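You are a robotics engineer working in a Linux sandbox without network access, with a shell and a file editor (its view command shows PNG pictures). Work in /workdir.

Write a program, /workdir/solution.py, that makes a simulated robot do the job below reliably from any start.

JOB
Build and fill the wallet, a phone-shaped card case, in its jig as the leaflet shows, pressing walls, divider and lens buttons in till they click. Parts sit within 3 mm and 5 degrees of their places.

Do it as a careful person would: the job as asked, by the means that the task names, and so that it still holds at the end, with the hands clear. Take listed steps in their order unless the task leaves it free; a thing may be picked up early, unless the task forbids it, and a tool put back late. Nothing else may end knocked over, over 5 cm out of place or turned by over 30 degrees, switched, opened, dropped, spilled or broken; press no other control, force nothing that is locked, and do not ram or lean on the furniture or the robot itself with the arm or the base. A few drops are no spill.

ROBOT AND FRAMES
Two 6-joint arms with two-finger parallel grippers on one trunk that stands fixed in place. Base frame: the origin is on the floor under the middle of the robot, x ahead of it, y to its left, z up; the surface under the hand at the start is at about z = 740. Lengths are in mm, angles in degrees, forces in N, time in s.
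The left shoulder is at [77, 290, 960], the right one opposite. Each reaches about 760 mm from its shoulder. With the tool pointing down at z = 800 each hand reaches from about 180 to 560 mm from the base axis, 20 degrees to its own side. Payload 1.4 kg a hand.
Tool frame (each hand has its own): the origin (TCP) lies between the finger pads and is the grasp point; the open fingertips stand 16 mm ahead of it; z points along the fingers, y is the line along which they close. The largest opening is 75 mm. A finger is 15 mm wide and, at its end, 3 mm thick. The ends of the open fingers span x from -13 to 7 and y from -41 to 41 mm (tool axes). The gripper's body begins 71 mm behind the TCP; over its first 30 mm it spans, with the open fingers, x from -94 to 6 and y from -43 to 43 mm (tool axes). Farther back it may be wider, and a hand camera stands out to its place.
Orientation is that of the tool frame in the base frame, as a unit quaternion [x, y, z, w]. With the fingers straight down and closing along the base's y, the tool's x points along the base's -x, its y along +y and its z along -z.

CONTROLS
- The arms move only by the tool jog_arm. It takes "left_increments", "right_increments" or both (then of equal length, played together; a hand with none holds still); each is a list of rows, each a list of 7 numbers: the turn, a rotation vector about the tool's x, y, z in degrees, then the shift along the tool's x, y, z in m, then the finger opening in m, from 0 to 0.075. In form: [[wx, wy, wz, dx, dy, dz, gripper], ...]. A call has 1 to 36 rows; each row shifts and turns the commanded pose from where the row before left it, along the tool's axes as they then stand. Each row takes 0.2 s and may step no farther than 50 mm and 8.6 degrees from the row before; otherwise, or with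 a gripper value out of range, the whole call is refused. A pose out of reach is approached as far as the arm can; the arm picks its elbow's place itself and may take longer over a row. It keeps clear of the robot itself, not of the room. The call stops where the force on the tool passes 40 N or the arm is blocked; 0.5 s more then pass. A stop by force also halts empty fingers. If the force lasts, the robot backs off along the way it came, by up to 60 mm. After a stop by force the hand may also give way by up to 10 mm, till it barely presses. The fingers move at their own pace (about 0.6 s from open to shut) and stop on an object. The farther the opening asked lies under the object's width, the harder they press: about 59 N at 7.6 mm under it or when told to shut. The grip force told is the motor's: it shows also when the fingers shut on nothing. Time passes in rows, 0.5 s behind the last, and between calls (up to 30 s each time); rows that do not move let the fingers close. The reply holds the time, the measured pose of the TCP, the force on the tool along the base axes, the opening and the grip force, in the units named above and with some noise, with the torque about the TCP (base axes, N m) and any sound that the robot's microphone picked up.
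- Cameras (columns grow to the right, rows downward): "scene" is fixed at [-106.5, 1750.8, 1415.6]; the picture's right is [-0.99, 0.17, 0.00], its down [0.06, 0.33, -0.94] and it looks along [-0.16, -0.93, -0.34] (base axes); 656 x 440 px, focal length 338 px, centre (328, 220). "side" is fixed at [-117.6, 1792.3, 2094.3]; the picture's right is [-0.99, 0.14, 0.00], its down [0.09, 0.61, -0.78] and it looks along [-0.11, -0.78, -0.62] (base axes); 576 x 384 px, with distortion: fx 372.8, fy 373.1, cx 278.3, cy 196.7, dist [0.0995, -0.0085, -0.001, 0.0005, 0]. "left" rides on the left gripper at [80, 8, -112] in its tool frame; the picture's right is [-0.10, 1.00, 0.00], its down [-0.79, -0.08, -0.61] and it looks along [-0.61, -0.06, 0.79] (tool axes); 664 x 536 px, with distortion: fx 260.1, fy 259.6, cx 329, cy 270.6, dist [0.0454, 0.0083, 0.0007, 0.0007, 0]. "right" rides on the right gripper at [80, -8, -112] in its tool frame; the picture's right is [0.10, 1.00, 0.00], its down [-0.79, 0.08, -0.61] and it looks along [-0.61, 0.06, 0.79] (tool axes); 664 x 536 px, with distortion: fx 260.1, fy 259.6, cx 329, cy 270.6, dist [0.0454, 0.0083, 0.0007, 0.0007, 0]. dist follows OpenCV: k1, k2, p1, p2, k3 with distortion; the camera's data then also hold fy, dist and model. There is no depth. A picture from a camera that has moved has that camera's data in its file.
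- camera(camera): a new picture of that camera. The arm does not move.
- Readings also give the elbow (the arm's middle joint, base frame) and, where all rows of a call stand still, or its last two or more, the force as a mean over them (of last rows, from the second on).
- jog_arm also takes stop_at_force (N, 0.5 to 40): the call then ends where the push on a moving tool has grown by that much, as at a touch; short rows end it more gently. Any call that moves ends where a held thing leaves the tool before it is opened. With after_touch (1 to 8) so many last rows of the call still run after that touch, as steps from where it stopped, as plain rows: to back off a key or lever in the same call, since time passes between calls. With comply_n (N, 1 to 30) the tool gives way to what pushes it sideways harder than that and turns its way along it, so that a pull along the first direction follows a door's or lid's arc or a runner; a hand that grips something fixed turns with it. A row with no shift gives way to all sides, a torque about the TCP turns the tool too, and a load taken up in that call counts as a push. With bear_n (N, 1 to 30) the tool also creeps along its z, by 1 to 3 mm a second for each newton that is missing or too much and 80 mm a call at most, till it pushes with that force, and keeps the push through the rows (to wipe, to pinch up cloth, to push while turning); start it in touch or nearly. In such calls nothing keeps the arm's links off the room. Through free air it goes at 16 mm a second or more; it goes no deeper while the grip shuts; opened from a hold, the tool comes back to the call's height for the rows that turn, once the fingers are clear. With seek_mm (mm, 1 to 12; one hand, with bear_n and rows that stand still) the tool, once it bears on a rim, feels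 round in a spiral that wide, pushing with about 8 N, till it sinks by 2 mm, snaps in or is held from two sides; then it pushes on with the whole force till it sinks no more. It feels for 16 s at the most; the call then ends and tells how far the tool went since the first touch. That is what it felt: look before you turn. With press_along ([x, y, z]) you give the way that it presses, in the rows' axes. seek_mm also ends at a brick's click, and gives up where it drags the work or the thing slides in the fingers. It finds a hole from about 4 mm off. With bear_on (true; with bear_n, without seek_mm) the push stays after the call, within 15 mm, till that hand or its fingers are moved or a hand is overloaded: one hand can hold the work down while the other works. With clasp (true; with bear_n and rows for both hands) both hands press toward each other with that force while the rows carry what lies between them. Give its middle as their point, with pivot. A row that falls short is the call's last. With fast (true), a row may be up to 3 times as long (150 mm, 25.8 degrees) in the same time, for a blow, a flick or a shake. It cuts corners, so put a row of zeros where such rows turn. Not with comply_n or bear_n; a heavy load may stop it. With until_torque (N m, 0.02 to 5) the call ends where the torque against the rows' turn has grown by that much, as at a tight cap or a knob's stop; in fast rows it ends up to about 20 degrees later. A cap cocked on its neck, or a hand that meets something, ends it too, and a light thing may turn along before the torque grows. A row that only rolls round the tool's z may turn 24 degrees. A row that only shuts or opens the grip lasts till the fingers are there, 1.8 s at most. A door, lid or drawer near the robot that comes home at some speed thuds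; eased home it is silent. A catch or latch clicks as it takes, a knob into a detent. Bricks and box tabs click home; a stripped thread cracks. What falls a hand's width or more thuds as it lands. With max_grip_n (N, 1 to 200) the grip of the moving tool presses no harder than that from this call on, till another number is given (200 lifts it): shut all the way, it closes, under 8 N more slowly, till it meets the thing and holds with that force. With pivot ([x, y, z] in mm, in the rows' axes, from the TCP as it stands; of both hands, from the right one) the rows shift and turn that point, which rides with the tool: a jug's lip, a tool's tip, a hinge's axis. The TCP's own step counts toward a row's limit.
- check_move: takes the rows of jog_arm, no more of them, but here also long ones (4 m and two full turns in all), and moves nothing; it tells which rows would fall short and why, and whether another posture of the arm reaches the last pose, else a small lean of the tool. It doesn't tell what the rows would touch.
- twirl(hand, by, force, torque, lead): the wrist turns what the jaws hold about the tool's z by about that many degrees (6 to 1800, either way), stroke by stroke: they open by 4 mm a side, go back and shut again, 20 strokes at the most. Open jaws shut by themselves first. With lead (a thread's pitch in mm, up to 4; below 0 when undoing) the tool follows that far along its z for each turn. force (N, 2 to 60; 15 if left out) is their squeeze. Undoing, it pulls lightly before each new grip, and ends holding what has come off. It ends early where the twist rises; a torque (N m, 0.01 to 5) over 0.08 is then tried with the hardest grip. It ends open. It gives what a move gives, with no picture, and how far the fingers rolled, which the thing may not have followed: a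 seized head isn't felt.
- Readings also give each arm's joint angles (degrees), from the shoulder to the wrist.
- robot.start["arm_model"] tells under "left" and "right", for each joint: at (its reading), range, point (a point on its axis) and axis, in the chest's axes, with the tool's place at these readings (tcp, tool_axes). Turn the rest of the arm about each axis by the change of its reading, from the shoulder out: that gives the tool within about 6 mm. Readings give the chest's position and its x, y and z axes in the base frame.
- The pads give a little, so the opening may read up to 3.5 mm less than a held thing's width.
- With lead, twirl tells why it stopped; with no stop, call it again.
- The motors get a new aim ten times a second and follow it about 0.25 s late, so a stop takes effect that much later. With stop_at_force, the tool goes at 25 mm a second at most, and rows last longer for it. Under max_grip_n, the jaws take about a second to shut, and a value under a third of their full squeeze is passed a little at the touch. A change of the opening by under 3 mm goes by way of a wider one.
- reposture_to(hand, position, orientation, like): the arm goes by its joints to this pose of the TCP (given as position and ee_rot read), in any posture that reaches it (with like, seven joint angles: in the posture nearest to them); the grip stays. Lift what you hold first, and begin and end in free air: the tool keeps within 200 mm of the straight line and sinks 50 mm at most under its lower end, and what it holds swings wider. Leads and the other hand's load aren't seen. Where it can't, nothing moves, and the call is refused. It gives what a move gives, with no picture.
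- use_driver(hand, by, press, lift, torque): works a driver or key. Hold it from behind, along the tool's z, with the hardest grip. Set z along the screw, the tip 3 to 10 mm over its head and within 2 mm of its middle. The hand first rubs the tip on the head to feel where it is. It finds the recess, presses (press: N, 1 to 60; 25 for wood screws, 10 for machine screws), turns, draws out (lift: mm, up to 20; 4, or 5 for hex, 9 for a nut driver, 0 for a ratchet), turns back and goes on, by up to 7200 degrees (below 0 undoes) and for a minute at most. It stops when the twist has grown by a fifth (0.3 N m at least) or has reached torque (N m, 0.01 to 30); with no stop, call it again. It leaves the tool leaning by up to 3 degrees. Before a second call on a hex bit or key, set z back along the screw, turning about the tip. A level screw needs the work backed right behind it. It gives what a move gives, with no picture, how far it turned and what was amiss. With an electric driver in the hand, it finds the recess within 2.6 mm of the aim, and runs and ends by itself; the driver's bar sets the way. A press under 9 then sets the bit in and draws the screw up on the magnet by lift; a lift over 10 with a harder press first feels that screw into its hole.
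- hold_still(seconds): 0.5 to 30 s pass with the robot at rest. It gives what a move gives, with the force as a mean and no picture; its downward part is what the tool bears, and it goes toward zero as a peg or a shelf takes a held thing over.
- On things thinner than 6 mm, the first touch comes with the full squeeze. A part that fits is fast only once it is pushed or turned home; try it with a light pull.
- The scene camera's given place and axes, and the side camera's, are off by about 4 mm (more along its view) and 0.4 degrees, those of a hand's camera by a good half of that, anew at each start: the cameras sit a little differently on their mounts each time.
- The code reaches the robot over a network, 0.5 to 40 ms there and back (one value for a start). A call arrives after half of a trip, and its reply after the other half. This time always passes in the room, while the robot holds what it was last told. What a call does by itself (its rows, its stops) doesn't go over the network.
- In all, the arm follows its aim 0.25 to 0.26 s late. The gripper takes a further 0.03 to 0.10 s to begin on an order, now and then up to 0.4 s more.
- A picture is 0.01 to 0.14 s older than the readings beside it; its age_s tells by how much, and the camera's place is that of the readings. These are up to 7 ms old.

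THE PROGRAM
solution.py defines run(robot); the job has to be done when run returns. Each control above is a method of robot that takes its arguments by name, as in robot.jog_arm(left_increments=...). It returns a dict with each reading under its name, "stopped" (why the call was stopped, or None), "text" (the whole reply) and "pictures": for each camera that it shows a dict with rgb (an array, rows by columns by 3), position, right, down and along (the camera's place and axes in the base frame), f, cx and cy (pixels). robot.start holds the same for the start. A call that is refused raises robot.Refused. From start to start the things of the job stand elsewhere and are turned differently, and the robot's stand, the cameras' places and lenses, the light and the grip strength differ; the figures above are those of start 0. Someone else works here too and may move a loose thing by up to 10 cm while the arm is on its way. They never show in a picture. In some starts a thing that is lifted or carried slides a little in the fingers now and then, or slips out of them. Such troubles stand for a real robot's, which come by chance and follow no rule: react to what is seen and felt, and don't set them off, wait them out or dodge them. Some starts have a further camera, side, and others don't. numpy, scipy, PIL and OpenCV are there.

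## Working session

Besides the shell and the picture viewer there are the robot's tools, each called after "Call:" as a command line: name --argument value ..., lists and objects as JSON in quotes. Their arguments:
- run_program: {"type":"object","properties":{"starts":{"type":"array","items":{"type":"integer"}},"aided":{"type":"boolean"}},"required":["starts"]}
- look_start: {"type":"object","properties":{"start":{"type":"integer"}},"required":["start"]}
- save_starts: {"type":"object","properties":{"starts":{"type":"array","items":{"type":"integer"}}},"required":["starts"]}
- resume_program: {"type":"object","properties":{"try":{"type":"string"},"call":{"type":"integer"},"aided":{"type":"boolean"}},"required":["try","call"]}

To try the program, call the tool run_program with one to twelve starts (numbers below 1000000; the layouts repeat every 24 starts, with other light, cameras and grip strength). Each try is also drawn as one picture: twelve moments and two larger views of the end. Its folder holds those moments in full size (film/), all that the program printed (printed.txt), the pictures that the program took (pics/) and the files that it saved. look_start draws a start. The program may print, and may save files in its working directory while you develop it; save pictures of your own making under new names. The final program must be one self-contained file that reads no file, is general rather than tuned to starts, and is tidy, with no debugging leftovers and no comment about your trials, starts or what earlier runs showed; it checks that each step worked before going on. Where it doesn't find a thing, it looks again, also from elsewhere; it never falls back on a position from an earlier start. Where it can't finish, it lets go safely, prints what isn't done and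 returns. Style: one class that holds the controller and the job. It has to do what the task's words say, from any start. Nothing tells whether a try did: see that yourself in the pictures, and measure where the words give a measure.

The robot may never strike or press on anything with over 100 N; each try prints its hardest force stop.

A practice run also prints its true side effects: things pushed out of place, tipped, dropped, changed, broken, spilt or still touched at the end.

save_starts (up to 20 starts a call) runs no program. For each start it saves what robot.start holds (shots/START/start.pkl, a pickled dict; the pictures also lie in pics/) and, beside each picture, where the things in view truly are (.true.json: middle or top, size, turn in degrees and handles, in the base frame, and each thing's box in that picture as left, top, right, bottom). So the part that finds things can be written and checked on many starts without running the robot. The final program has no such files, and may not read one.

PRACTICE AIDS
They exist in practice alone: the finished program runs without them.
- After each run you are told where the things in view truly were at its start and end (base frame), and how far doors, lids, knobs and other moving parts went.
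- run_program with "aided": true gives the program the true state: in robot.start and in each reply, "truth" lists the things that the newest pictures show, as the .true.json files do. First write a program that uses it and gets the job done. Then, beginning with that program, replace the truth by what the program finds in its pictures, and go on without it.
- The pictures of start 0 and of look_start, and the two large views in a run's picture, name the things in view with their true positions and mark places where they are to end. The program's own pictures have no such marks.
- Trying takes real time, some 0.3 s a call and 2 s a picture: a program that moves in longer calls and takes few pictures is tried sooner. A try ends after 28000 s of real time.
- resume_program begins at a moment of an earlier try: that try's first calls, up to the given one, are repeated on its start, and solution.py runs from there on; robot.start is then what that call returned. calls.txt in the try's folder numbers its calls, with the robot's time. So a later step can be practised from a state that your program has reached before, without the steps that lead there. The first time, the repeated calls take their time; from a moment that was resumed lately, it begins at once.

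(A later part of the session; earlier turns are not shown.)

```bash
cd /workdir && cat src/c_vision.py src/c_wsearch.py src/d_arm.py
```

```text
# ---------------------------------------------------------------- pictures

def make_view(picture):
    """A picture with its lens; read is where the joints put the camera, pose where it truly is."""
    rgb = picture['rgb']
    axes = np.array([picture['right'], picture['down'], picture['along']]).T
    read = frame(picture['position'], Rotation.from_matrix(axes).as_matrix())
    lens = np.array([[picture['f'], 0, picture['cx']], [0, picture.get('fy', picture['f']), picture['cy']], [0, 0, 1]])
    return Record(rgb=rgb, image=cv2.GaussianBlur(rgb.astype(np.float32), (0, 0), .6), lens=lens,
                  dist=np.array(picture.get('dist', np.zeros(5)), float), size=np.array(rgb.shape[1::-1]),
                  hidden=np.zeros(rgb.shape[:2], np.uint8), read=read, pose=read, trust=0.)


def project(view, points, pose=None):
    q = apply(inv(view.pose if pose is None else pose), points)
    z = np.maximum(q[..., 2], 1e-3)
    x, y = np.clip(q[..., 0] / z, -2, 2), np.clip(q[..., 1] / z, -2, 2)
    k1, k2, p1, p2, k3 = view.dist
    r = x * x + y * y
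    gain = np.maximum(1 + r * (k1 + r * (k2 + r * k3)), .7)
    x, y = x * gain + 2 * p1 * x * y + p2 * (r + 2 * x * x), y * gain + p1 * (r + 2 * y * y) + 2 * p2 * x * y
    return np.stack([x * view.lens[0, 0] + view.lens[0, 2], y * view.lens[1, 1] + view.lens[1, 2]], -1)


def rays_at(view, pixels):
    q = cv2.undistortPoints(np.asarray(pixels, float).reshape(-1, 1, 2), view.lens, view.dist).reshape(-1, 2)
    return unit(np.c_[q, np.ones(len(q))] @ view.pose[:3, :3].T)


def on_plane(view, pixels, z):
    rays, origin = rays_at(view, pixels), view.pose[:3, 3]
    return origin + rays * ((z - origin[2]) / np.minimum(rays[:, 2], -1e-3))[:, None]


def sample(image, pixels):
    """The image at a two-dimensional array of pixels."""
    return cv2.remap(image, pixels.astype(np.float32), None, cv2.INTER_CUBIC, borderMode=cv2.BORDER_REPLICATE)


def hide_hand(view, camera, gap, own):
    """Marks what a hand covers; camera is the view's pose in that hand's frame."""
    hulls = [(np.array(hull) + (0, gap / 2, 0)) * (1, side, 1) for side, hull in itertools.product((-1, 1), FINGER)]
    if own:
        view.hidden[int(project(view, np.array((6., 0, -56)), camera)[1]):] = 1
    else:
        hulls += [BODY_POINTS[:48], BODY_POINTS[48:]]
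    for hull in hulls:
        hull = hull[apply(inv(camera), hull)[:, 2] > 15]
        if len(hull) > 2:
            outline = cv2.convexHull(project(view, hull, camera).round().astype(np.int32))
            cv2.fillConvexPoly(view.hidden, outline, 1)
            cv2.polylines(view.hidden, [outline], True, 1, 4 if own else 7)


def shows(view, pixels):
    q = np.clip(pixels.round().astype(int), 0, view.size - 1)
    return ((pixels > 4) & (pixels < view.size - 5)).all(-1) & (view.hidden[q[..., 1], q[..., 0]] == 0)


def trace(origin, rays, things):
    """For each ray: how far it gets, the colour that it should show, and the index of the thing that it meets."""
    depth, colour, who = np.full(len(rays), 1e6), np.tile(np.array(TABLE, float), (len(rays), 1)), np.full(len(rays), -1)
    for i, thing in enumerate(things):
        hit, colours, normals = cast(thing.shape, apply(inv(thing.pose), origin), rays @ thing.pose[:3, :3], depth)
        light = .55 + .45 * np.clip(normals[hit] @ thing.pose[2, :3], -.3, 1)
        colour[hit], who[hit] = colours[hit] * light[:, None], i
    return depth, colour, who


def edge_normals(view, points, along, pixels):
    return unit(project(view, points + .2 * along) - pixels)[:, ::-1] * (1, -1)


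def visible_edges(view, thing, others, contrast=12):
    """The thing's edge points that the view should show (own frame), and the colour step across each."""
    points = apply(thing.pose, thing.shape.points)
    pixels = project(view, points)
    k = np.flatnonzero(shows(view, pixels))
    step = np.zeros((0, 3))
    if len(k):
        across = .35 * edge_normals(view, points[k], thing.shape.along[k] @ thing.pose[:3, :3].T, pixels[k])
        rays = rays_at(view, np.vstack([pixels[k] + across, pixels[k] - across]))
        depth, colour, who = trace(view.pose[:3, 3], rays, [thing] + [t for t in others if t is not thing])
        far, step = norm(points[k] - view.pose[:3, 3]), colour[:len(k)] - colour[len(k):]
        good = (depth.reshape(2, -1).min(0) > far * .995 - 1.2) & (who.reshape(2, -1) == 0).any(0)
        good &= norm(step) > contrast
        k, step = k[good], step[good]
    return Record(points=thing.shape.points[k], along=thing.shape.along[k], step=step)


def match_edges(view, points, along, step, reach):
    """Looks across each edge point for its colour step. Gives the miss in pixels, the step's strength,
    and the pixels that the point moves across its edge for each mm along x, y and z."""
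    pixels = project(view, points)
    across = edge_normals(view, points, along, pixels)
    at = np.arange(-np.ceil(reach) - 1.5, np.ceil(reach) + 1.6, .5)
    line, aside = pixels[:, None] + at[:, None] * across[:, None], .8 * (across[:, ::-1] * (1, -1))[:, None]
    profile = sum(sample(view.image, line + i * aside) for i in (-1, 0, 1)) / 3
    profile = np.einsum('nkc,nc->nk', profile, unit(step))
    slope = profile[:, 2:] - profile[:, :-2]
    before, here, after, at = slope[:, :-2], slope[:, 1:-1], slope[:, 2:], at[2:-2]
    merit = np.minimum(here, .25 * norm(step)[:, None] + .2 * here) * np.exp(-.5 * (at / reach) ** 2)
    merit *= (here >= before) & (here >= after) & (here > 0)
    best = np.arange(len(points)), merit.argmax(1)
    found = merit[best] > 0
    miss = at[best[1]] + .25 * (before - after)[best] / np.minimum((before - 2 * here + after)[best], -1e-6)
    moves = np.stack([((project(view, points + .05 * e) - pixels) * across).sum(1) / .05 for e in np.eye(3)], 1)
    return miss * found, here[best] * found, moves


def stiffness(pose, mm, degrees):
    """The weight of a belief that a pose holds to so many mm and degrees, along and about its own axes."""
    axes = np.kron(np.eye(2), pose[:3, :3])
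    return axes @ np.diag(np.r_[np.broadcast_to(mm, 3), np.broadcast_to(degrees, 3)] ** -2.) @ axes.T


def solve_edges(levers, miss, strength, moves, reach, belief, wish):
    """The nudge that best closes the misses, drawn toward wish by belief; and how well each point then fits."""
    J = np.c_[moves, np.radians(np.cross(levers, moves))]
    d, clear = np.zeros(6), np.clip(strength / 12, 0, 1) ** 2
    for r in (1.8 * reach, 1.2 * reach, .85 * reach):
        w = clear * np.clip(1 - ((miss - J @ d) / r) ** 2, 0, 1) ** 2
        weight = J.T @ (J * w[:, None]) + belief
        d = np.linalg.solve(weight, J.T @ (w * miss) + belief @ wish)
    return d, np.clip(strength / 8, 0, 1) * np.exp(-.5 * ((miss - J @ d) / .6) ** 2), weight


def locate_camera(view, pose, guess, marks, things, reaches, belief):
    """Moves the camera from pose till the marks' edges fit. The result's trust tells how many of them do."""
    view = Record(**{**vars(view), 'pose': pose, 'trust': 0., 'weight': belief})
    for i, reach in enumerate(reaches):
        if i in (0, len(reaches) - 2):
            seen = [(t.pose, visible_edges(view, t, things)) for t in marks]
            points = np.vstack([apply(T, e.points) for T, e in seen])
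            along = np.vstack([e.along @ T[:3, :3].T for T, e in seen])
            step = np.vstack([e.step for _, e in seen])
        if len(points) < 30:
            return view
        miss, strength, moves = match_edges(view, points, along, step, reach)
        d, fits, view.weight = solve_edges(points - view.pose[:3, 3], miss, strength, -moves, reach,
                                           belief, offset(guess, view.pose))
        view.pose = nudge(view.pose, d)
    view.trust = np.average(fits, weights=np.minimum(norm(step), 100))
    return view


def fit_shape(shape, pose, views, others, reaches, belief, contrast=12):
    """Moves a shape from pose till its edges fit the views. The result's share tells how many of them do."""
    thing = Record(shape=shape, pose=pose, share=0., count=0, weight=belief)
    for i, reach in enumerate(reaches):
        if i % 3 == 0 or i == len(reaches) - 1:
            seen = [(v, visible_edges(v, thing, others, contrast)) for v in views]
            seen = [(v, e) for v, e in seen if len(e.points)]
        if not seen:
            thing.share = 0.
            return thing
        R = thing.pose[:3, :3]
        found = [match_edges(v, apply(thing.pose, e.points), e.along @ R.T, e.step, reach) for v, e in seen]
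        levers = np.vstack([e.points for _, e in seen]) @ R.T
        d, fits, thing.weight = solve_edges(levers, *map(np.concatenate, zip(*found)), reach,
                                            belief, offset(pose, thing.pose))
        thing.pose = nudge(thing.pose, d)
    thing.share = np.average(fits, weights=np.minimum(norm(np.vstack([e.step for _, e in seen])), 100))
    thing.count = fits.sum()
    return thing


def search_camera(view, start, guess, spread, marks, things):
    """Locates the camera about a guess with this spread, beginning at start and, where the spread is wide, round it."""
    values, axes = np.linalg.eigh(spread)
    steps, view = (axes * np.sqrt(values)).T, Record(**{**vars(view), 'pose': guess})
    probes = on_plane(view, view.size * [(.25, .15), (.75, .15), (.25, .45), (.75, .45)], BOARD_Z)
    probes = guess[:3, 3] + unit(probes - guess[:3, 3]) * np.minimum(norm(probes - guess[:3, 3]), 500)[:, None]
    swing = np.array([(project(view, probes, nudge(guess, d)) - project(view, probes)).ravel() for d in steps]) / 2
    mix, pixels, _ = np.linalg.svd(swing, full_matrices=False)
    first = np.clip(2.5 * norm(pixels), 2.5, 18)
    reaches = (*np.geomspace(first, 1.2, int(2 + 2.4 * np.log(first))), 1.2)
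    beginnings = [np.zeros(6)]
    for size, step in zip(pixels[:3], mix.T @ steps):
        beginnings += [i * step for i in (-1.2, 1.2) if size > 4]
    best = None
    for d in beginnings:
        found = locate_camera(view, nudge(start, d), guess, marks, things, reaches, np.linalg.inv(spread))
        best = found if best is None or found.trust > best.trust else best
        if best.trust > .65:
            break
    return best


# ---------------------------------------------------------------- searching

def level_grid(x, y, pitch, z):
    xs, ys = np.meshgrid(np.arange(*x, pitch), np.arange(*y, pitch))
    return np.dstack([xs, ys, np.full(xs.shape, float(z))])


def from_above(grid, things):
    """The colours of the things at a level grid of points, and where there is none."""
    above = np.array((0, 0, 1e5))
    _, colours, who = trace(above, unit(grid.reshape(-1, 3) - above), things)
    return colours.reshape(grid.shape), who.reshape(grid.shape[:2]) < 0


def overhead(view, image, grid):
    """An image of the view at a grid of points, and how steeply each is seen (0: not at all)."""
    pixels, rays = project(view, grid), unit(grid - view.pose[:3, 3])
    return sample(image, pixels), np.maximum(-rays[..., 2], 0) * shows(view, pixels) * (rays @ view.pose[:3, 2] > .45)


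def tones(rgb):
    """Colours as brightness and hue, on a scale where a change of light only adds to the first."""
    logs = np.log(np.maximum(rgb, 0) + 10)
    mean = logs.mean(-1, keepdims=True)
    return np.concatenate([mean, 2 * (logs - mean)], -1).astype(np.float32)


def blur(image, pixels):
    return cv2.GaussianBlur(image, (0, 0), pixels)


def rounded(radius):
    return cv2.getStructuringElement(cv2.MORPH_ELLIPSE, (2 * round(radius) + 1,) * 2)


def peaks(score, count, apart):
    """The cells of the highest values in a map that lie so many cells apart."""
    score, found = score.copy(), []
    for _ in range(count):
        _, top, _, (i, j) = cv2.minMaxLoc(score)
        found.append((top, j, i))
        cv2.circle(score, (i, j), apart, -9, -1)
    return found


def search_board(view, things, pitch=5.):
    """The shifts and turns on the table that lay a plan of the things best on the view."""
    def detail(colours, shown):
        shown = shown.astype(np.float32)
        t = tones(colours) * shown[..., None]
        return blur((t - blur(t, 10) / (blur(shown, 10)[..., None] + 1e-3)) * shown[..., None], 1.5)

    plan, _ = from_above(level_grid((-340, 340), (-155, 155), pitch, BOARD_Z), things)
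    plan, found = detail(plan, np.ones(plan.shape[:2])), []
    grid = level_grid((-700, 700), (-520, 520), pitch, BOARD_Z)
    for angle in range(-180, 180, 4):
        colours, steep = overhead(view, view.image, apply(turn(z=angle), grid))
        seen = detail(colours, steep > .3)
        energy = cv2.matchTemplate(seen ** 2, np.ones_like(plan), cv2.TM_CCORR)
        score = cv2.matchTemplate(seen, plan, cv2.TM_CCORR) / np.sqrt(energy + .2 * (plan ** 2).sum())
        found += [(top, turn(z=angle) @ shift(*grid[j, i, :2] + (340, 155))) for top, j, i in peaks(score, 2, 8)]
    return [pose for _, pose in sorted(found, key=lambda f: -f[0])[:6]]


def compare(view, things, scenery):
    """The view's tones in even light, and how far they differ from those of the things that are known."""
    pixels = level_grid((.5, view.size[0]), (.5, view.size[1]), 2, 0)[..., :2]
    rays = rays_at(view, pixels)
    _, colours, who = trace(view.pose[:3, 3], rays, scenery + things)
    foreign = (who >= 0) & (who < len(scenery)) | (on_plane(view, pixels, TABLE_Z)[:, 1] < TABLE_EDGE)
    foreign = foreign.reshape(pixels.shape[:2]).astype(np.uint8)
    expected, foreign = (cv2.resize(image, view.size, interpolation=cv2.INTER_NEAREST)
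                         for image in (colours.reshape(*pixels.shape[:2], 3), cv2.dilate(foreign, rounded(3))))
    board = (expected == GREY).all(-1) & (view.hidden == 0)
    gain = np.median(view.image[board], 0) / GREY if board.sum() > 500 else 1
    seen, expected = tones(view.image / gain), tones(np.minimum(expected, 252 / gain))
    shade = np.clip((seen - expected)[..., 0] * (view.hidden == 0), -.3, .3)
    seen[..., 0] -= (cv2.medianBlur((128 + 400 * shade).astype(np.uint8), 61) - 128.) / 400
    lo, hi = cv2.erode(expected, rounded(2)), cv2.dilate(expected, rounded(2))
    darker = cv2.morphologyEx(seen[..., 0], cv2.MORPH_BLACKHAT, rounded(6)) * cv2.erode(np.uint8((hi - lo)[..., 0] < .05), rounded(1))
    return Record(view=view, tones=seen, expected=expected, known=(foreign == 0) & (cv2.dilate(view.hidden, rounded(3)) == 0),
                  new=np.clip((norm(seen - np.clip(seen, lo, hi)) - .07) / .2, 0, 1), shadow=np.clip((darker - .04) / .08, 0, 1))


def unlike(seen, colour):
    """From 0 to 1: how far tones are from a colour, which may be lit somewhat less or much more, or be paled by a sheen."""
    wanted = tones(np.array(colour))
    light, hue = seen[..., 0] - wanted[0], wanted[1:]
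    light = np.minimum(light + .1, 0) + .3 * np.maximum(light - .1, 0)
    vivid = np.clip(seen[..., 1:] @ hue / (hue @ hue + 1e-6), .5, 1.3)
    return np.clip((np.hypot(light, norm(seen[..., 1:] - vivid[..., None] * hue)) - .1) / .3, 0, 1)


def evidence(seen, colour):
    """For each pixel, from -1 to 1: does it show this colour rather than what is known to be there? White on
    white shows by the shadow round it."""
    wrong, shadow = unlike(seen.tones, colour), 0
    if min(colour) > 180:
        shadow = cv2.dilate(seen.shadow, rounded(4)) * (1 - unlike(seen.expected, colour))
    return seen.new * (1 - .7 * wrong) + (1 - seen.new) * (.6 * shadow - wrong)


def merged(comparisons, images, grid):
    """The mean of the views' images at a grid of points, in which the steepest view of each counts most."""
    total, weight = 0, 1e-5
    for seen, image in zip(comparisons, images):
        values, steep = overhead(seen.view, np.dstack([image, seen.known]).astype(np.float32), grid)
        steep = steep ** 12 * (values[..., 1] > .5)
        total, weight = total + values[..., 0] * steep, weight + steep
    return ((total - 1e-5) / weight).astype(np.float32)


def best_places(maps, stencils, grid, angles, count):
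    """The scores and the poses on a grid at which stencils, turned by one of the angles, fit their maps best."""
    best, turned, n = np.full(grid.shape[:2], -9, np.float32), np.zeros(grid.shape[:2]), len(stencils[0])
    for angle in angles:
        M = cv2.getRotationMatrix2D((n // 2, n // 2), -angle, 1)
        score = sum(cv2.filter2D(image, -1, cv2.warpAffine(stencil, M, (n, n)), borderType=cv2.BORDER_CONSTANT)
                    for image, stencil in zip(maps, stencils))
        turned[score > best], best = angle, np.maximum(best, score)
    return [(top, shift(*grid[j, i]) @ turn(z=turned[j, i])) for top, j, i in peaks(best, count, 6)]


def search_shape(shape, attitude, comparisons, x, y, heights, pitch=1.5):
    """The scores and the poses at which a shape that lies in this attitude best explains what is new in the views."""
    lying = Record(shape=shape, pose=attitude @ shift(*-(shape.lo + shape.hi) / 2))
    size = norm(shape.hi - shape.lo) / 2
    reach = pitch * np.ceil((size + 12) / pitch)
    colours, empty = from_above(level_grid((-reach, reach + .1), (-reach, reach + .1), pitch / 3, 0), [lying])
    n, wanted, stencils = round(2 * reach / pitch) + 1, [], []
    for colour in np.unique([layer.colour for layer in shape.layers], axis=0):
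        mask = ~empty & (norm(unit(colours) - unit(colour)) < 1e-3) & (norm(colours) > .8 * norm(colour))
        if mask.sum() > .1 * (~empty).sum() and norm(tones(colour) - tones(np.array(DARK))) > .2:
            wanted.append(colour)
            stencils.append(cv2.resize(mask.astype(np.float32), (n, n), interpolation=cv2.INTER_AREA))
    if not stencils:
        return []
    area, inside = np.sum(stencils), cv2.resize((~empty).astype(np.uint8), (n, n), interpolation=cv2.INTER_NEAREST)
    ring = cv2.dilate(inside, rounded(12 / pitch)) - cv2.dilate(inside, rounded(4 / pitch))
    stencils = [stencil / area for stencil in stencils] + [-.5 * ring.astype(np.float32) / max(area, ring.sum() / 5)]
    images, found = [[evidence(seen, colour) for seen in comparisons] for colour in wanted], []
    others = [seen.new * np.max([1 - unlike(seen.tones, colour) for colour in wanted], 0) for seen in comparisons]
    for z in heights:
        grid = level_grid(x, y, pitch, z)
        maps = [merged(comparisons, some, grid) for some in images]
        found += best_places(maps + [merged(comparisons, others, grid).clip(0, 1)], stencils, grid, np.arange(0, 360, min(200 / size, 30)), 5)
    return sorted([(score, pose @ lying.pose) for score, pose in found], key=lambda f: -f[0])


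def search_leaflet(comparisons):
    """The pose of the leaflet, from its bright foot; None where there is none."""
    grid = level_grid((-450, 450), (100, 420), 3., TABLE_Z)
    bright = merged(comparisons, [seen.tones[..., 0] > np.log(115) for seen in comparisons], grid).clip(0, 1)
    stencil = np.zeros((141, 141), np.float32)
    stencil[71:76], stencil[65:70] = 1 / 705, -2 / 705
    score, pose = best_places([bright], [stencil], grid, np.arange(-40, 41), 1)[0]
    return pose @ turn(x=60) if score > .25 else None


# ---------------------------------------------------------------- an arm

DOWN, TIP = turn(y=180), shift(3, 0, 12)
JOINT_RANGE = np.array([(-100, 100), (-88, 118), (-88, 85), (-178, -2), (-88, 88), (-118, 118)], float)
FRICTION = np.array([.2, .75, .3, .15, .25, .22])    # how far a joint trails its aim, in degrees
SCATTER = np.array([.07, .13, .15, .14, .09, .1])    # how surely it stops, in degrees
SPRING = np.radians([80, 80, 80, 10, 10, 10])        # N m for each degree that it is held back

# What may be wrong with an arm's readings, as standard deviations: for each joint its zero, its sag, its
# backlash and what changes from place to place; and where the shoulder sits.
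ARM_DOUBT = np.r_[[1.6] * 6, .5, 1, 1, 1, .7, .4, [.1] * 6, [.25] * 6, [2] * 3]
PLAY = slice(18, 24)


def arm_frames(side, q):
    """The shoulder, the elbow, the wrist's two joints and the tool (base frame); side is 1 on the left, else -1."""
    shoulder = frame((60, 300 * side, 960), rot((0, 0, q[0]))) @ frame((20, 0, 0), rot((0, q[1], 0)))
    elbow = shoulder @ frame((0, 0, 264), rot((0, q[2], 0)))
    pitch = elbow @ frame((245, 0, 60), rot((0, q[3], 0)))
    wrist = pitch @ frame((0, 0, -74), rot((q[4], 0, 0)) @ rot((0, 0, q[5])))
    return shoulder, elbow, pitch, wrist, wrist @ frame((-44, 0, -166.3), DOWN[:3, :3])


def arm_jacobian(side, q, point):
    """How a point of the tool's frame shifts and the tool turns for a degree of each joint (base frame)."""
    shoulder, elbow, pitch, wrist, tool = arm_frames(side, q)
    axes = np.array([(0, 0, 1), shoulder[:3, 1], elbow[:3, 1], pitch[:3, 1], pitch[:3, 0], wrist[:3, 2]])
    pivots = np.array([(60, 300 * side, 960), shoulder[:3, 3], elbow[:3, 3], pitch[:3, 3], wrist[:3, 3], wrist[:3, 3]])
    return np.c_[np.radians(np.cross(axes, apply(tool, point) - pivots)), axes].T


def read_joints(side, angles, position):
    """The joint readings in this file's signs, refined by the finer reading of the tool's place."""
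    q = (np.delete(np.array(angles, float), 2) - (0, 0, 90, 90, 90, 0)) * (-side, 1, 1, 1, side, side)
    J = arm_jacobian(side, q, (0, 0, 0))[:3]
    return q + J.T @ np.linalg.solve(J @ J.T + 3 * np.eye(3), position - arm_frames(side, q)[-1][:3, 3])


def arm_joints(side, T):
    """The joint angles for a tool pose in the base frame; beyond reach the elbow's angle leaves its range."""
    x, y, z = apply(T, (-44, 0, -166.3)) - (60, 300 * side, 960)
    yaw = np.degrees(np.arctan2(y, x))
    M = rot((0, 0, -yaw)) @ T[:3, :3] @ DOWN[:3, :3]
    pitch = np.arctan2(M[0, 2], M[2, 2])
    out, up, forearm = np.hypot(x, y) - 20 + 74 * np.sin(pitch), z + 74 * np.cos(pitch), np.hypot(245, 60)
    reach = (out * out + up * up - 264 ** 2 - forearm ** 2) / (2 * 264 * forearm)
    bend = np.arccos(np.clip(reach, -1, 1))
    shoulder = np.arctan2(out, up) - np.arctan2(forearm * np.sin(bend), 264 + forearm * np.cos(bend))
    elbow = bend - np.arctan2(245, 60) - 10 * max(reach - 1, 0)
    return np.r_[yaw, np.degrees((shoulder, elbow, pitch - shoulder - elbow, -np.arcsin(np.clip(M[1, 2], -1, 1)),
                                  np.arctan2(M[1, 0], M[1, 1])))]


def joint_room(q):
    """Degrees to the nearest joint limit; the straight elbow counts as one."""
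    return min((q - JOINT_RANGE[:, 0]).min(), (JOINT_RANGE[:, 1] - q).min(), (q[2] + 76) / 4)


def joint_error(errors, q, pull):
    """How far the joints truly are from their readings q; pull is the way that each was last drawn."""
    upper, fore, hand, across = np.sin(np.radians((q[1], q[1] + q[2] + 76, -q[1:4].sum(), q[4])))
    load = (q[0] / 60, upper + .7 * fore + .25 * hand - 1.2, fore + .35 * hand - .8, hand, across, q[5] / 90)
    return errors[:6] + errors[6:12] * load + errors[12:18] * pull + errors[PLAY]


# A finger as two hulls in the tool's frame, y counted outward from its pad.
FINGER = (((7, 0, 15), (7, 2.3, 15), (-2, 0, 15), (-12, 0, 5), (6, 7.5, -6), (6, 1, -6), (-20, 0, -4)),
          ((6, 7.5, -6), (5, 27, -40), (5, 28, -50), (5, 27, -62), (5, 4, -62), (-46, 0, -43), (-20, 0, -4), (6, 1, -6)))


def finger_edges(gap):
    """Points on the outline of both fingertips, the way that each edge runs, and which finger it is on."""
    points = [(7 - s, 2.45 + 4.85 * s, 14.8 - 22 * s) for s in np.linspace(.1, .85, 14)] + [(7, y, 14.8) for y in (.6, 1, 1.3)]
    along = [(-1, 4.85, -22)] * 14 + [(0, 1, 0)] * 3
    side = np.repeat((1, -1), len(points))
    mirror = np.c_[np.ones(len(side)), side, np.ones(len(side))]
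    return (np.tile(points, (2, 1)) + (0, gap / 2, 0)) * mirror, unit(np.tile(along, (2, 1)) * mirror) * side[:, None], side


def fit_mount(mount, shots):
    """Corrects a camera's place on its hand from (view, gap) pairs of the fingers before something bright."""
    tip, d = np.array((7., 0, 16)), np.zeros(7)
    belief = np.diag(np.array((3, 3, 3, .3, .3, .3, .4)) ** -2.)
    for reach in (8, 6, 4, 2.5, 1.5, 1.2, 1.2):
        weight, pull, fits = belief.copy(), -belief @ d, []
        for view, gap in shots:
            points, along, side = finger_edges(gap + 2 * d[6])
            points = (points - tip) @ rot(d[3:6]).T + tip + d[:3]
            step = np.full((len(side), 3), 80.)
            miss, strength, moves = match_edges(Record(**{**vars(view), 'pose': mount}), points, along, step, reach)
            J = np.c_[moves, np.radians(np.cross(points - tip, moves)), moves[:, 1] * side]
            w = 2 * np.clip(strength / 25, 0, 1) ** 2 * np.clip(1 - (miss / reach / 1.5) ** 2, 0, 1) ** 2
            weight, pull = weight + J.T @ (J * w[:, None]), pull + J.T @ (w * miss)
            fits += list((strength > 15) & (np.abs(miss) < .5))
        d += np.linalg.solve(weight, pull)
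    return inv(frame(tip + d[:3], rot(d[3:6])) @ frame(-tip)) @ mount, np.mean(fits)


def finger_points():
    heights = np.array((16, 14, 12, 9, 6, 2, -3, -10, -20, -32, -45, -60))
    backs = np.interp(heights, (-43, -10, 6, 16), (-46, -25, -12, -1.5))
    outers = np.interp(heights, (-40, -6, 16), (27, 7.3, 2.5))
    return np.array([(x, y, z) for z, back, outer in zip(heights, backs, outers)
                     for x in np.linspace(back, 7, 5 if z > 10 else 7) for y in (0, outer)])


FINGER_POINTS = finger_points()
BODY_POINTS = np.array([*itertools.product((-94, -60, -25, 8), (-48, -24, 0, 24, 48), (-70, -100)),
                        *itertools.product((-80, -8), (-35, 35), (-135, -190)),
                        *itertools.product((40, 65, 98), (-30, 0, 30), (-96, -135))], float)


def hand_points(gap):
    """Points all over a hand, in the tool's frame."""
    finger = FINGER_POINTS + (0, gap / 2, 0)
    return np.vstack([finger, finger * (1, -1, 1), BODY_POINTS])


def arm_spine(side, q):
    """Points along an arm's links (base frame) that have about 45 mm of arm round them."""
    shoulder, elbow, pitch, wrist, tool = arm_frames(side, q)
    return np.vstack([np.linspace(shoulder[:3, 3], elbow[:3, 3], 4), apply(elbow, np.linspace((30, 0, 60), (245, 0, 60), 5)),
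                      apply(pitch, [(25, 0, -50)]), apply(tool, [(-44, 0, -166), (-44, 0, -115)])])


def meets_trunk(side, q):
    points = apply(arm_frames(side, q)[-1], hand_points(40))
    return ((points[:, 0] < 163) & (points[:, 2] < 853)).any() or q[1] < -30 or -side * q[0] > 80
```

```bash
cd /workdir && cat src/d_grasp.py src/e_ctrl.py
```

```text
# ---------------------------------------------------------------- grasps

SAFE_Z = 795.
SEARCH = ((0, 0), (0, 0), (0, -1), (0, 0), (1.2, 0), (-1.2, 0), (0, 1), (2, 0), (-2, 0), (0, 0), (1, -1.5), (-1, 1.5))

# For each kind of part: the grip in N; how high over its seat it first meets the rim; the push that takes it in;
# how well it is lined up (mm along and across, degrees); and how well it must sit in the end (mm, degrees).
HANDLING = {kind: Record(grip=grip, lead=lead, push=push, aim=np.array(aim), fit=fit,
                         clicks=kind in ('strip', 'end', 'lens'), flat=kind in ('pin', 'sim', 'card'))
            for kind, grip, lead, push, aim, fit in (
                ('insert', 30, 2.6, 2.5, (.7, .7, .7), (1.6, 2.5)), ('pin', 18, 1.3, 1, (.7, .7, 2), (1.4, 4)),
                ('sim', 18, 1.3, 1, (.7, .7, 1.5), (1.4, 3)), ('strip', 50, 2.4, 3, (.8, .7, .5), (2.2, 3.5)),
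                ('end', 50, 2.4, 3, (.8, .7, .8), (2.2, 3.5)), ('card', 20, 4.5, 0, (1.1, .9, 1), (2.3, 3.5)),
                ('cover', 50, 0, 1.5, (.9, .9, .6), (1.8, 2)), ('lens', 35, 4, 3, (.7, .7, 10), (2.2, 4.5)))}


def spins(part):
    """The turns that leave a part as it was."""
    return [turn(z=angle) for angle in range(0, 360, {'strip': 180, 'lens': 15}.get(part.kind, 360))]


def pinches(part):
    """Where the fingertips may hold a part, as (grip, width, cost). The grip is a frame at the fingers' ends, with
    y along their closing and z back toward the hand."""
    under = -1 if part.on_stand else .1
    if part.kind == 'insert':
        found = [(shift(0, y, 3.3) @ turn(z=90), 36.1, abs(y) / 8) for y in (-16, -8, 0, 8)] + [(shift(-2, 0, 3.3), 58.1, .5)]
    elif part.kind == 'pin':
        found = [(shift(z=under / 2), 10, 0)]
    elif part.kind == 'sim':
        found = [(shift(z=under), 15, 0), (shift(0, .5, under) @ turn(z=90), 25, 0)]
    elif part.kind == 'card':
        found = [(shift(x, 0, under), 54, abs(x) / 8) for x in (-15, 0, 15)]
    elif part.kind == 'cover':
        found = [(shift(56, 0, 5) @ turn(z=90), 26, 0), (shift(56, 0, 5), 54, 1)]
    elif part.kind == 'lens':
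        found = [(shift(z=2), 16.9, 0)]
    else:
        half, inner = part.shape.hi[0], 14.3 if 'grey' in part.name else WALL / 2
        found = [(shift(x, (inner - WALL / 2) / 2, z), inner + WALL / 2, (x / 14) ** 2 + z / 2)
                 for x in np.arange(-40, 41, 8) if abs(x) < half - 12 for z in (2.4, 4)]
        if part.kind == 'strip':
            top = part.shape.hi[2]
            found += [(shift(x, 0, top / 2) @ turn(x=90) @ shift(z=.7 - WALL / 2), top, abs(x) / 30)
                      for x in ((-48, -14, 14, 48) if half > 50 else (-24, -18, 18, 24))]
    both_ways = part.kind not in ('strip', 'lens')
    return [(grip @ turn(z=flip), width, cost) for grip, width, cost in found
            for flip in (0, 180) if not flip or both_ways or abs(grip[2, 2]) < .5]


def leaning(tilt):
    """The tool's pose in a grip; tilt leans the hand toward its camera."""
    lift = 4 * (np.cos(np.radians(tilt)) + abs(np.sin(np.radians(tilt)))) if abs(tilt) < 50 else 2
    return shift(z=lift) @ turn(y=-tilt) @ DOWN @ inv(TIP)


def grasps(part):
    """All ways to hold a part; hold is its pose in the tool's frame."""
    tilts = np.arange(-90, 91, 7.5) if part.kind == 'lens' else np.arange(-37.5, 46, 7.5)
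    return [Record(grip=grip, hand=leaning(tilt), hold=inv(grip @ leaning(tilt)), width=width, cost=cost)
            for grip, width, cost in pinches(part) for tilt in tilts]


def twists(part):
    """How far the fingers may be askew on a loose part, which then turns to fit them, and the cost of that."""
    turns = [(0, 0)]
    if part.kind in ('strip', 'end') and not part.done:
        turns += [(-12, 0), (12, 0), (-24, 0), (24, 0), (0, -15), (0, 15), (-15, -15), (-15, 15), (15, -15), (15, 15)]
    return [(turn(x=roll) @ turn(z=yaw), (roll / 10) ** 2 + (yaw / 6) ** 2) for roll, yaw in turns]


def awkward(pose):
    """How unwelcome a tool pose's lean is."""
    tilt, roll = np.degrees(np.arcsin(np.clip((-pose[2, 0], pose[2, 1]), -1, 1)))
    return np.inf if pose[2, 2] > -.55 else (tilt / 20) ** 2 + (roll / 15) ** 2


def middle(part):
    return apply(part.pose, (part.shape.lo + part.shape.hi) / 2)


def seat_of(part):
    """Where a part belongs, given where the part that bears it truly sits."""
    return part.host.pose @ inv(part.host.seat) @ part.seat if part.host and part.host.done else part.seat


def misplaced(part, goal):
    """The nudge, in the goal's axes, from there to the part; a turn that leaves it as it was doesn't count."""
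    d = min((offset(inv(goal) @ part.pose @ spin, np.eye(4)) for spin in spins(part)), key=lambda d: abs(d[5]))
    return d * (1, 1, 1, 1, 1, part.kind != 'lens')


def heights(points, things):
    """The height of the topmost surface at these places."""
    above = np.array((0, 0, 1e6))
    rays = unit(np.c_[points[:, :2], np.full(len(points), BOARD_Z)] - above)
    depth = np.full(len(rays), 1e7)
    for thing in things:
        cast(thing.shape, apply(inv(thing.pose), above), rays @ thing.pose[:3, :3], depth)
    return np.maximum(above[2] + depth * rays[:, 2], TABLE_Z)


def resting(shape, pose, things, freedom=(.5, .5)):
    """The pose let down on the things below it; it may tip about its level x and y by freedom radians."""
    centre = (shape.lo + shape.hi) / 2
    for _ in range(2):
        points, mid = apply(pose, shape.points), apply(pose, centre)
        axes = rot((0, 0, np.degrees(np.arctan2(pose[1, 0], pose[0, 0]))))
        x, y, _ = ((points - mid) @ axes).T
        best = linprog((1, 0, 0), -np.c_[np.ones(len(x)), y, -x], points[:, 2] - heights(points, things),
                       bounds=[(None, None)] + [(-f / 2, f / 2) for f in freedom]).x
        pose = nudge(pose @ shift(*centre), np.r_[0, 0, best[0], axes @ np.degrees((*best[1:], 0))]) @ shift(*-centre)
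    return pose


def apart(a, b):
    """The least distance between two sets of points."""
    return cdist(a, b).min()


# ---------------------------------------------------------------- the controller

class WalletBuilder:
    """Two arms, what is known about them and the parts, and the job."""

    def __init__(self, robot):
        self.robot, self.clicks = robot, 0
        self.arms = [Record(name=name, side=side, own=slice(first, first + len(ARM_DOUBT)), q=None, pull=np.zeros(6),
                            lag=np.zeros(6), opening=75., held=None, aim_known=False)
                     for name, side, first in (('left', 1, 3), ('right', -1, 3 + len(ARM_DOUBT)))]
        self.errors = np.r_[450, 0, -90, np.zeros(2 * len(ARM_DOUBT))]
        self.doubt = np.diag(np.r_[300, 300, 90, ARM_DOUBT, ARM_DOUBT] ** 2)
        self.note(robot.start)
        for arm in self.arms:
            arm.aim, read = arm.q, make_view(robot.start['pictures'][arm.name]).read
            arm.mount = arm.given_mount = inv(arm_frames(arm.side, arm.q)[-1]) @ read
        self.board, self.back = Record(shape=board_shape(), pose=np.eye(4)), Record(shape=back_shape(), pose=np.eye(4))
        self.parts, self.scenery, self.overview = make_parts(), [], []

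    # ------------------------------------------------------------ where the hands are

    def note(self, reply):
        """Takes over a reply's readings."""
        self.reply = reply
        self.clicks += any(line.startswith('heard') and ('snap' in line or 'click' in line)
                           for line in reply.get('text', '').splitlines())
        for arm in self.arms:
            self.note_joints(arm, read_joints(arm.side, reply[arm.name + '_joint angles'], reply[arm.name + '_position']))
            arm.gap, arm.force = reply[arm.name + '_finger_gap'], np.array(reply[arm.name + '_force'], float)
        self.carry()

    def note_joints(self, arm, q):
        """The farther an arm has moved, the less is left of what was learnt about it on the spot."""
        if arm.q is not None:
            moved = np.maximum(np.abs(q - arm.q) - .1, 0)
            kept, k = np.exp(-(moved + moved.mean()) / 60), np.arange(len(self.errors))[arm.own][PLAY]
            self.errors[k] *= kept
            self.doubt[k] *= kept[:, None]
            self.doubt[:, k] *= kept
            self.doubt[k, k] += ARM_DOUBT[PLAY] ** 2 * (1 - kept ** 2)
        arm.q = q

    def carry(self):
        for arm in self.arms:
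            if arm.held:
                arm.held.pose = self.tool(arm) @ arm.hold

    def other(self, arm):
        return self.arms[arm is self.arms[0]]

    def board_pose(self, errors=None):
        x, y, angle = (self.errors if errors is None else errors)[:3]
        return frame((x, y, 0), rot((0, 0, angle)))

    def tool(self, arm, q=None, errors=None):
        """Where the tool truly is at the joint readings q."""
        q, errors = arm.q if q is None else q, self.errors if errors is None else errors
        own = errors[arm.own]
        return inv(self.board_pose(errors)) @ shift(*own[-3:]) @ arm_frames(arm.side, q + joint_error(own, q, arm.pull))[-1]

    def joints(self, arm, pose):
        """The joint readings at which the tool truly has this pose."""
        own = self.errors[arm.own]
        true = arm_joints(arm.side, shift(*-own[-3:]) @ self.board_pose() @ pose)
        return true - joint_error(own, true - joint_error(own, true, arm.pull), arm.pull)

    def jacobian(self, arm, point):
        return np.kron(np.eye(2), self.board_pose()[:3, :3].T) @ arm_jacobian(arm.side, arm.q, point)

    # ------------------------------------------------------------ looking

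    def things(self, but=None):
        return [self.board, self.back] + [part for part in self.parts if part.pose is not None and part is not but]

    def picture(self, arm):
        view = make_view(self.robot.camera(camera=arm.name)['pictures'][arm.name])
        view.pose = self.tool(arm) @ arm.mount
        for hand in self.arms:
            hide_hand(view, inv(self.tool(hand)) @ view.pose, hand.gap, hand is arm)
        return view

    def look(self, arm):
        view = self.picture(arm)
        self.locate(arm, view)
        return view

    def sensitivity(self, arm):
        """How the camera's pose changes with each of the errors."""
        camera, H = self.tool(arm) @ arm.mount, np.zeros((6, len(self.errors)))
        for k in (0, 1, 2, *np.arange(len(self.errors))[arm.own]):
            H[:, k] = offset(self.tool(arm, errors=self.errors + .01 * np.eye(len(self.errors))[k]) @ arm.mount, camera) / .01
        return H

    def marks(self):
        return [self.board, self.back] + [part for part in self.parts if part.landmark]

    def locate(self, arm, view, start=None):
        """Finds from the board's edges where the camera was, and learns from that how the joints err."""
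        guess, H = self.tool(arm) @ arm.mount, self.sensitivity(arm)
        upset = np.zeros(len(self.errors))
        upset[:3], upset[np.arange(len(self.errors))[arm.own][PLAY]] = (4, 4, 1), .5
        best = None
        for doubt in (self.doubt, self.doubt + np.diag(upset ** 2)):
            spread = H @ doubt @ H.T + np.diag([.2 ** 2] * 3 + [.05 ** 2] * 3)
            found = search_camera(view, guess if start is None else start, guess, spread, self.marks(), self.things())
            if best is None or found.trust > best[0].trust + .1:
                best = found, doubt, spread
            if best[0].trust > .6:
                break
        found, doubt, spread = best
        view.pose, view.trust = guess, found.trust
        if found.trust > .4:
            gain = doubt @ H.T @ np.linalg.inv(spread)
            self.doubt = doubt - gain @ (spread - np.linalg.inv(found.weight)) @ gain.T
            for _ in range(3):
                self.errors = self.errors + gain @ offset(found.pose, self.tool(arm) @ arm.mount)
            view.pose = found.pose
            self.carry()

    def search_table(self, arm, view):
        """Locates a view by searching the whole table for the board."""
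        guess, spread, best = view.pose, np.diag((12., 12, 12, 3, 3, 2)) ** 2, Record(trust=0.)
        for moved in search_board(view, self.things()):
            start = inv(moved) @ guess
            best = max(best, search_camera(view, start, start, spread, self.marks(), self.things()), key=lambda v: v.trust)
            if best.trust > .6:
                break
        if best.trust > .5:
            H, d = self.sensitivity(arm), offset(best.pose, guess)
            if d @ np.linalg.solve(H @ self.doubt @ H.T + np.eye(6), d) > 30 or self.doubt[0, 0] > 1e4:
                board = self.board_pose() @ guess @ inv(best.pose)
                self.errors[:3] = *board[:2, 3], heading(board)
                self.doubt[:3], self.doubt[:, :3] = 0, 0
                self.doubt[:3, :3] = np.diag((25., 25, 4)) ** 2
            self.locate(arm, view, best.pose)
        return view.trust > .5

    def find_board(self, arm):
        """Looks for the board from high above, from one place after another."""
        arm.opening = arm.opening if arm.held else 10.
        self.rest(self.other(arm))
        for x, y, angle in ((400, 90, 0), (350, 200, -25), (420, 0, 0), (300, 120, 0), (400, 300, 20)):
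            self.travel(arm, inv(self.board_pose()) @ shift(x, y * arm.side, 985) @ turn(z=angle * arm.side) @ DOWN)
            if self.search_table(arm, self.picture(arm)):
                return True
        return False

    def calibrate(self, arm):
        """Finds the fingertips in the hand's camera, against the white back."""
        arm.opening = 60.
        self.rest(self.other(arm))
        self.travel(arm, shift(-12, -10, 805) @ turn(z=90) @ turn(y=-15) @ DOWN)
        shots = [(self.look(arm), arm.gap)]
        self.set_opening(arm, 10)
        shots.append((self.picture(arm), arm.gap))
        arm.mount, share = fit_mount(arm.given_mount, shots)
        self.locate(arm, shots[1][0])
        return share

    def inspect(self, point, distance, arms=None, sights=((0, 0, 1),), unlike=()):
        """Looks at a point from about this far and from one of the directions sights, but unlike the views given."""
        options = []
        for arm, angle, tilt, aside in itertools.product(arms or self.arms, range(-30, 211, 30), range(-15, 61, 15), (-.5, 0, .5)):
            spot = apply(arm.mount, distance * unit(np.array((aside, -.42, 1))))
            pose = shift(*point) @ turn(z=angle) @ turn(y=-tilt) @ DOWN @ shift(*-spot)
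            sight = unit((pose @ arm.mount)[:3, 3] - point)
            cost = 12 * (1 - (np.array(sights) @ sight).max()) + abs(aside) + np.abs(self.joints(arm, pose) - arm.q).max() / 100
            cost += sum(6 * max(0, 1 - norm(sight - unit(view.pose[:3, 3] - point)) / .6) for view in unlike)
            options.append((cost + self.strain(arm, pose), arm, pose))
        for cost, arm, pose in sorted(options, key=lambda option: option[0]):
            points, other = apply(pose, self.body(arm, 10)), self.other(arm)
            if cost == np.inf or points[:, 2].min() < 782 or self.room(points, self.scenery) < 15:
                continue
            if other.held and min(self.arms_apart(arm, q) for q in self.route(arm, pose)[::-2]) < 30:
                continue
            if not other.held:
                self.rest(other)
            arm.opening = 10.
            self.travel(arm, pose)
            return self.look(arm)
        return self.inspect(point, distance * 1.2, arms, sights, unlike) if distance < 450 else None

    def refit(self, part, views, belief, reaches=(5, 3.5, 2.5, 1.8, 1.3, 1.2)):
        """Fits a part to the views about its known pose."""
        return fit_shape(part.shape, part.pose, views, self.things(part), reaches, belief)

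    # ------------------------------------------------------------ moving

    def jog(self, arm, aims, **options):
        """Sends the arm's aim through these joint angles, a row or more for each. False where it was stopped."""
        rows, last = [], arm_frames(arm.side, arm.aim)[-1]
        for aim in aims:
            arm.aim = np.clip(aim, *JOINT_RANGE.T)
            pose = arm_frames(arm.side, arm.aim)[-1]
            step, last = inv(last) @ pose, pose
            spin, n = rotvec(step), int(max(norm(step[:3, 3]) / 45, norm(rotvec(step)) / 8)) + 1
            rows += [[*spin / n, *step[:3, 3] @ rot(spin * i / n) / n / 1000, arm.opening / 1000] for i in range(n)]
        for first in range(0, len(rows), 36):
            self.note(self.robot.jog_arm(**{arm.name + '_increments': np.array(rows[first:first + 36]).tolist()}, **options))
            if self.reply['stopped'] or 'short by' in self.reply['text']:
                arm.aim, arm.pull, arm.aim_known = arm.q, np.zeros(6), False
                return False
        return True

    def drive(self, arm, path):
        """Moves through joint readings in free air, leading each joint by the friction that holds it back."""
        q, aims = arm.q, [arm.aim]
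        for goal in path:
            moves = np.abs(goal - q) > .1
            q, arm.pull = np.where(moves, goal, q), np.where(moves, np.sign(goal - q), arm.pull)
            aims.append(np.where(moves, q + arm.pull * FRICTION + arm.lag, aims[-1]))
        return self.jog(arm, aims[1:] + aims[-1:])

    def line(self, arm, start, end, step):
        """Joint readings along a straight line, step mm apart."""
        d = offset(end, start)
        n = int(max(norm(d[:3]), 5 * norm(d[3:])) / step) + 1
        return [self.joints(arm, nudge(start, d * (i + 1) / n)) for i in range(n)]

    def glide(self, arm, pose, step=8.):
        return self.drive(arm, self.line(arm, self.tool(arm), pose, step))

    def route(self, arm, pose):
        """Joint readings for the way to a pose: up, over everything, and down."""
        start, goal, points = self.tool(arm), self.joints(arm, pose), self.body(arm)
        n = int(max(np.abs(goal - arm.q).max() / 7.5, norm(pose[:3, 3] - start[:3, 3]) / 40)) + 1
        over = [self.tool(arm, arm.q + (goal - arm.q) * i / n) for i in range(n + 1)]
        over = [shift(z=max(0, SAFE_Z - apply(T, points)[:, 2].min())) @ T for T in over]
        path = [self.joints(arm, T) for T in over]
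        for i, T in enumerate(over[1:-1], 1):
            while meets_trunk(arm.side, path[i]) and T[2, 3] < 900:
                T = shift(z=15) @ T
                path[i] = self.joints(arm, T)
        return self.line(arm, start, over[0], 15) + path + path[-1:] + self.line(arm, over[-1], pose, 15)

    def travel(self, arm, pose):
        if not arm.aim_known:
            self.fix_aim(arm)
        return self.drive(arm, self.route(arm, pose))

    def fix_aim(self, arm):
        """Steps are told from the last aim, which a stop leaves unknown; a move to a given pose sets it again."""
        low = apply(self.tool(arm), self.body(arm))[:, 2].min()
        if low < SAFE_Z:
            self.glide(arm, shift(z=SAFE_Z - low) @ self.tool(arm))
        pose = arm_frames(arm.side, arm.q)[-1]
        try:
            aim, arm.aim_known = arm.q, True
            self.note(self.robot.reposture_to(hand=arm.name, position=pose[:3, 3].tolist(),
                                              orientation=Rotation.from_matrix(pose[:3, :3]).as_quat().tolist(),
                                              like=list(self.reply[arm.name + '_joint angles'])))
            arm.aim = aim
        except self.robot.Refused:
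            arm.aim_known = False

    def rest(self, arm):
        pose = inv(self.board_pose()) @ shift(250, 340 * arm.side, 960) @ DOWN
        if not near(self.tool(arm), pose, 40, 20):
            self.travel(arm, pose)

    def rock(self, arm, pose, point):
        """Goes exactly to a pose nearby. The joints stick and slip, so they are rocked to rest, in the way that
        moves this point of the tool least."""
        signs = np.array(list(itertools.product((-1, 1), repeat=6)))
        sway = signs * (.3 * FRICTION + .25) @ self.jacobian(arm, point).T * (1, 1, 2, 1, 1, 1)
        swing, arm.pull = signs[norm(sway).argmin()] * (FRICTION + .25), np.zeros(6)
        goal = self.joints(arm, pose)
        rocking = [swing * size * (-1) ** (i // 2) for i, size in enumerate(np.linspace(1.4, .5, 8))]
        if self.jog(arm, [goal + arm.lag + d for d in rocking + [0]]):
            arm.lag = np.clip(arm.lag + .3 * np.clip(goal - arm.q, -.6, .6), -1.5, 1.5)

    def converge(self, arm, miss, pose, point, tries):
        """Rocks toward pose() till a picture confirms that miss() is under 1; it asks a little less with each try."""
        for attempt in range(tries):
            if miss() < 1 + attempt / tries / 2:
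                self.look(arm)
                if miss() < 1 + attempt / tries / 2:
                    return True
            self.rock(arm, pose(), point)
        self.look(arm)
        return miss() < 2

    def settle(self, arm, pose, within, tries=10):
        """Brings the fingertips to a pose, within so many mm along the board's axes and degrees about them."""
        return self.converge(arm, lambda: np.abs(offset(self.tool(arm) @ TIP, pose @ TIP) / within).max(),
                             lambda: pose, TIP[:3, 3], tries)

    def set_opening(self, arm, opening, **options):
        arm.opening = float(np.clip(opening, 0, 75))
        return self.jog(arm, [arm.aim], **options)

    def push(self, arm, newtons, point):
        """What to add to the aim for a point of the tool to press straight down with this force."""
        return -np.degrees(self.jacobian(arm, point)[2]) * newtons / 1000 / SPRING

    # ------------------------------------------------------------ keeping clear

    def body(self, arm, gap=None):
        """Points on the hand and on what it holds, in the tool's frame."""
        points = hand_points(arm.gap if gap is None else gap)
        return points if arm.held is None else np.vstack([points, apply(arm.hold, arm.held.shape.points[::6])])

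    def room(self, points, things):
        """How far these points stay from the table and from these things."""
        return min([points[:, 2].min() - TABLE_Z, 15.]
                   + [clearance(thing.shape, apply(inv(thing.pose), points)).min() for thing in things])

    def arms_apart(self, arm, q):
        """How far an arm at the joint readings q stays from the other one."""
        other, to_board = self.other(arm), inv(self.board_pose())
        hands = apply(self.tool(arm, q), hand_points(10)), apply(self.tool(other), self.body(other))
        links = apply(to_board, arm_spine(arm.side, q)), apply(to_board, arm_spine(other.side, other.q))
        return min(apart(*hands), apart(hands[0], links[1]) - 45, apart(links[0], hands[1]) - 45, apart(*links) - 90)

    def strain(self, arm, pose):
        """How unwelcome a tool pose is to the arm; infinite where it can't get there or 25 mm above."""
        low = self.joints(arm, pose)
        if joint_room(low) < 2.5:
            return np.inf
        room = min(joint_room(low), joint_room(self.joints(arm, shift(z=25) @ pose)))
        return np.inf if room < 2.5 or meets_trunk(arm.side, low) else 30 / room
```

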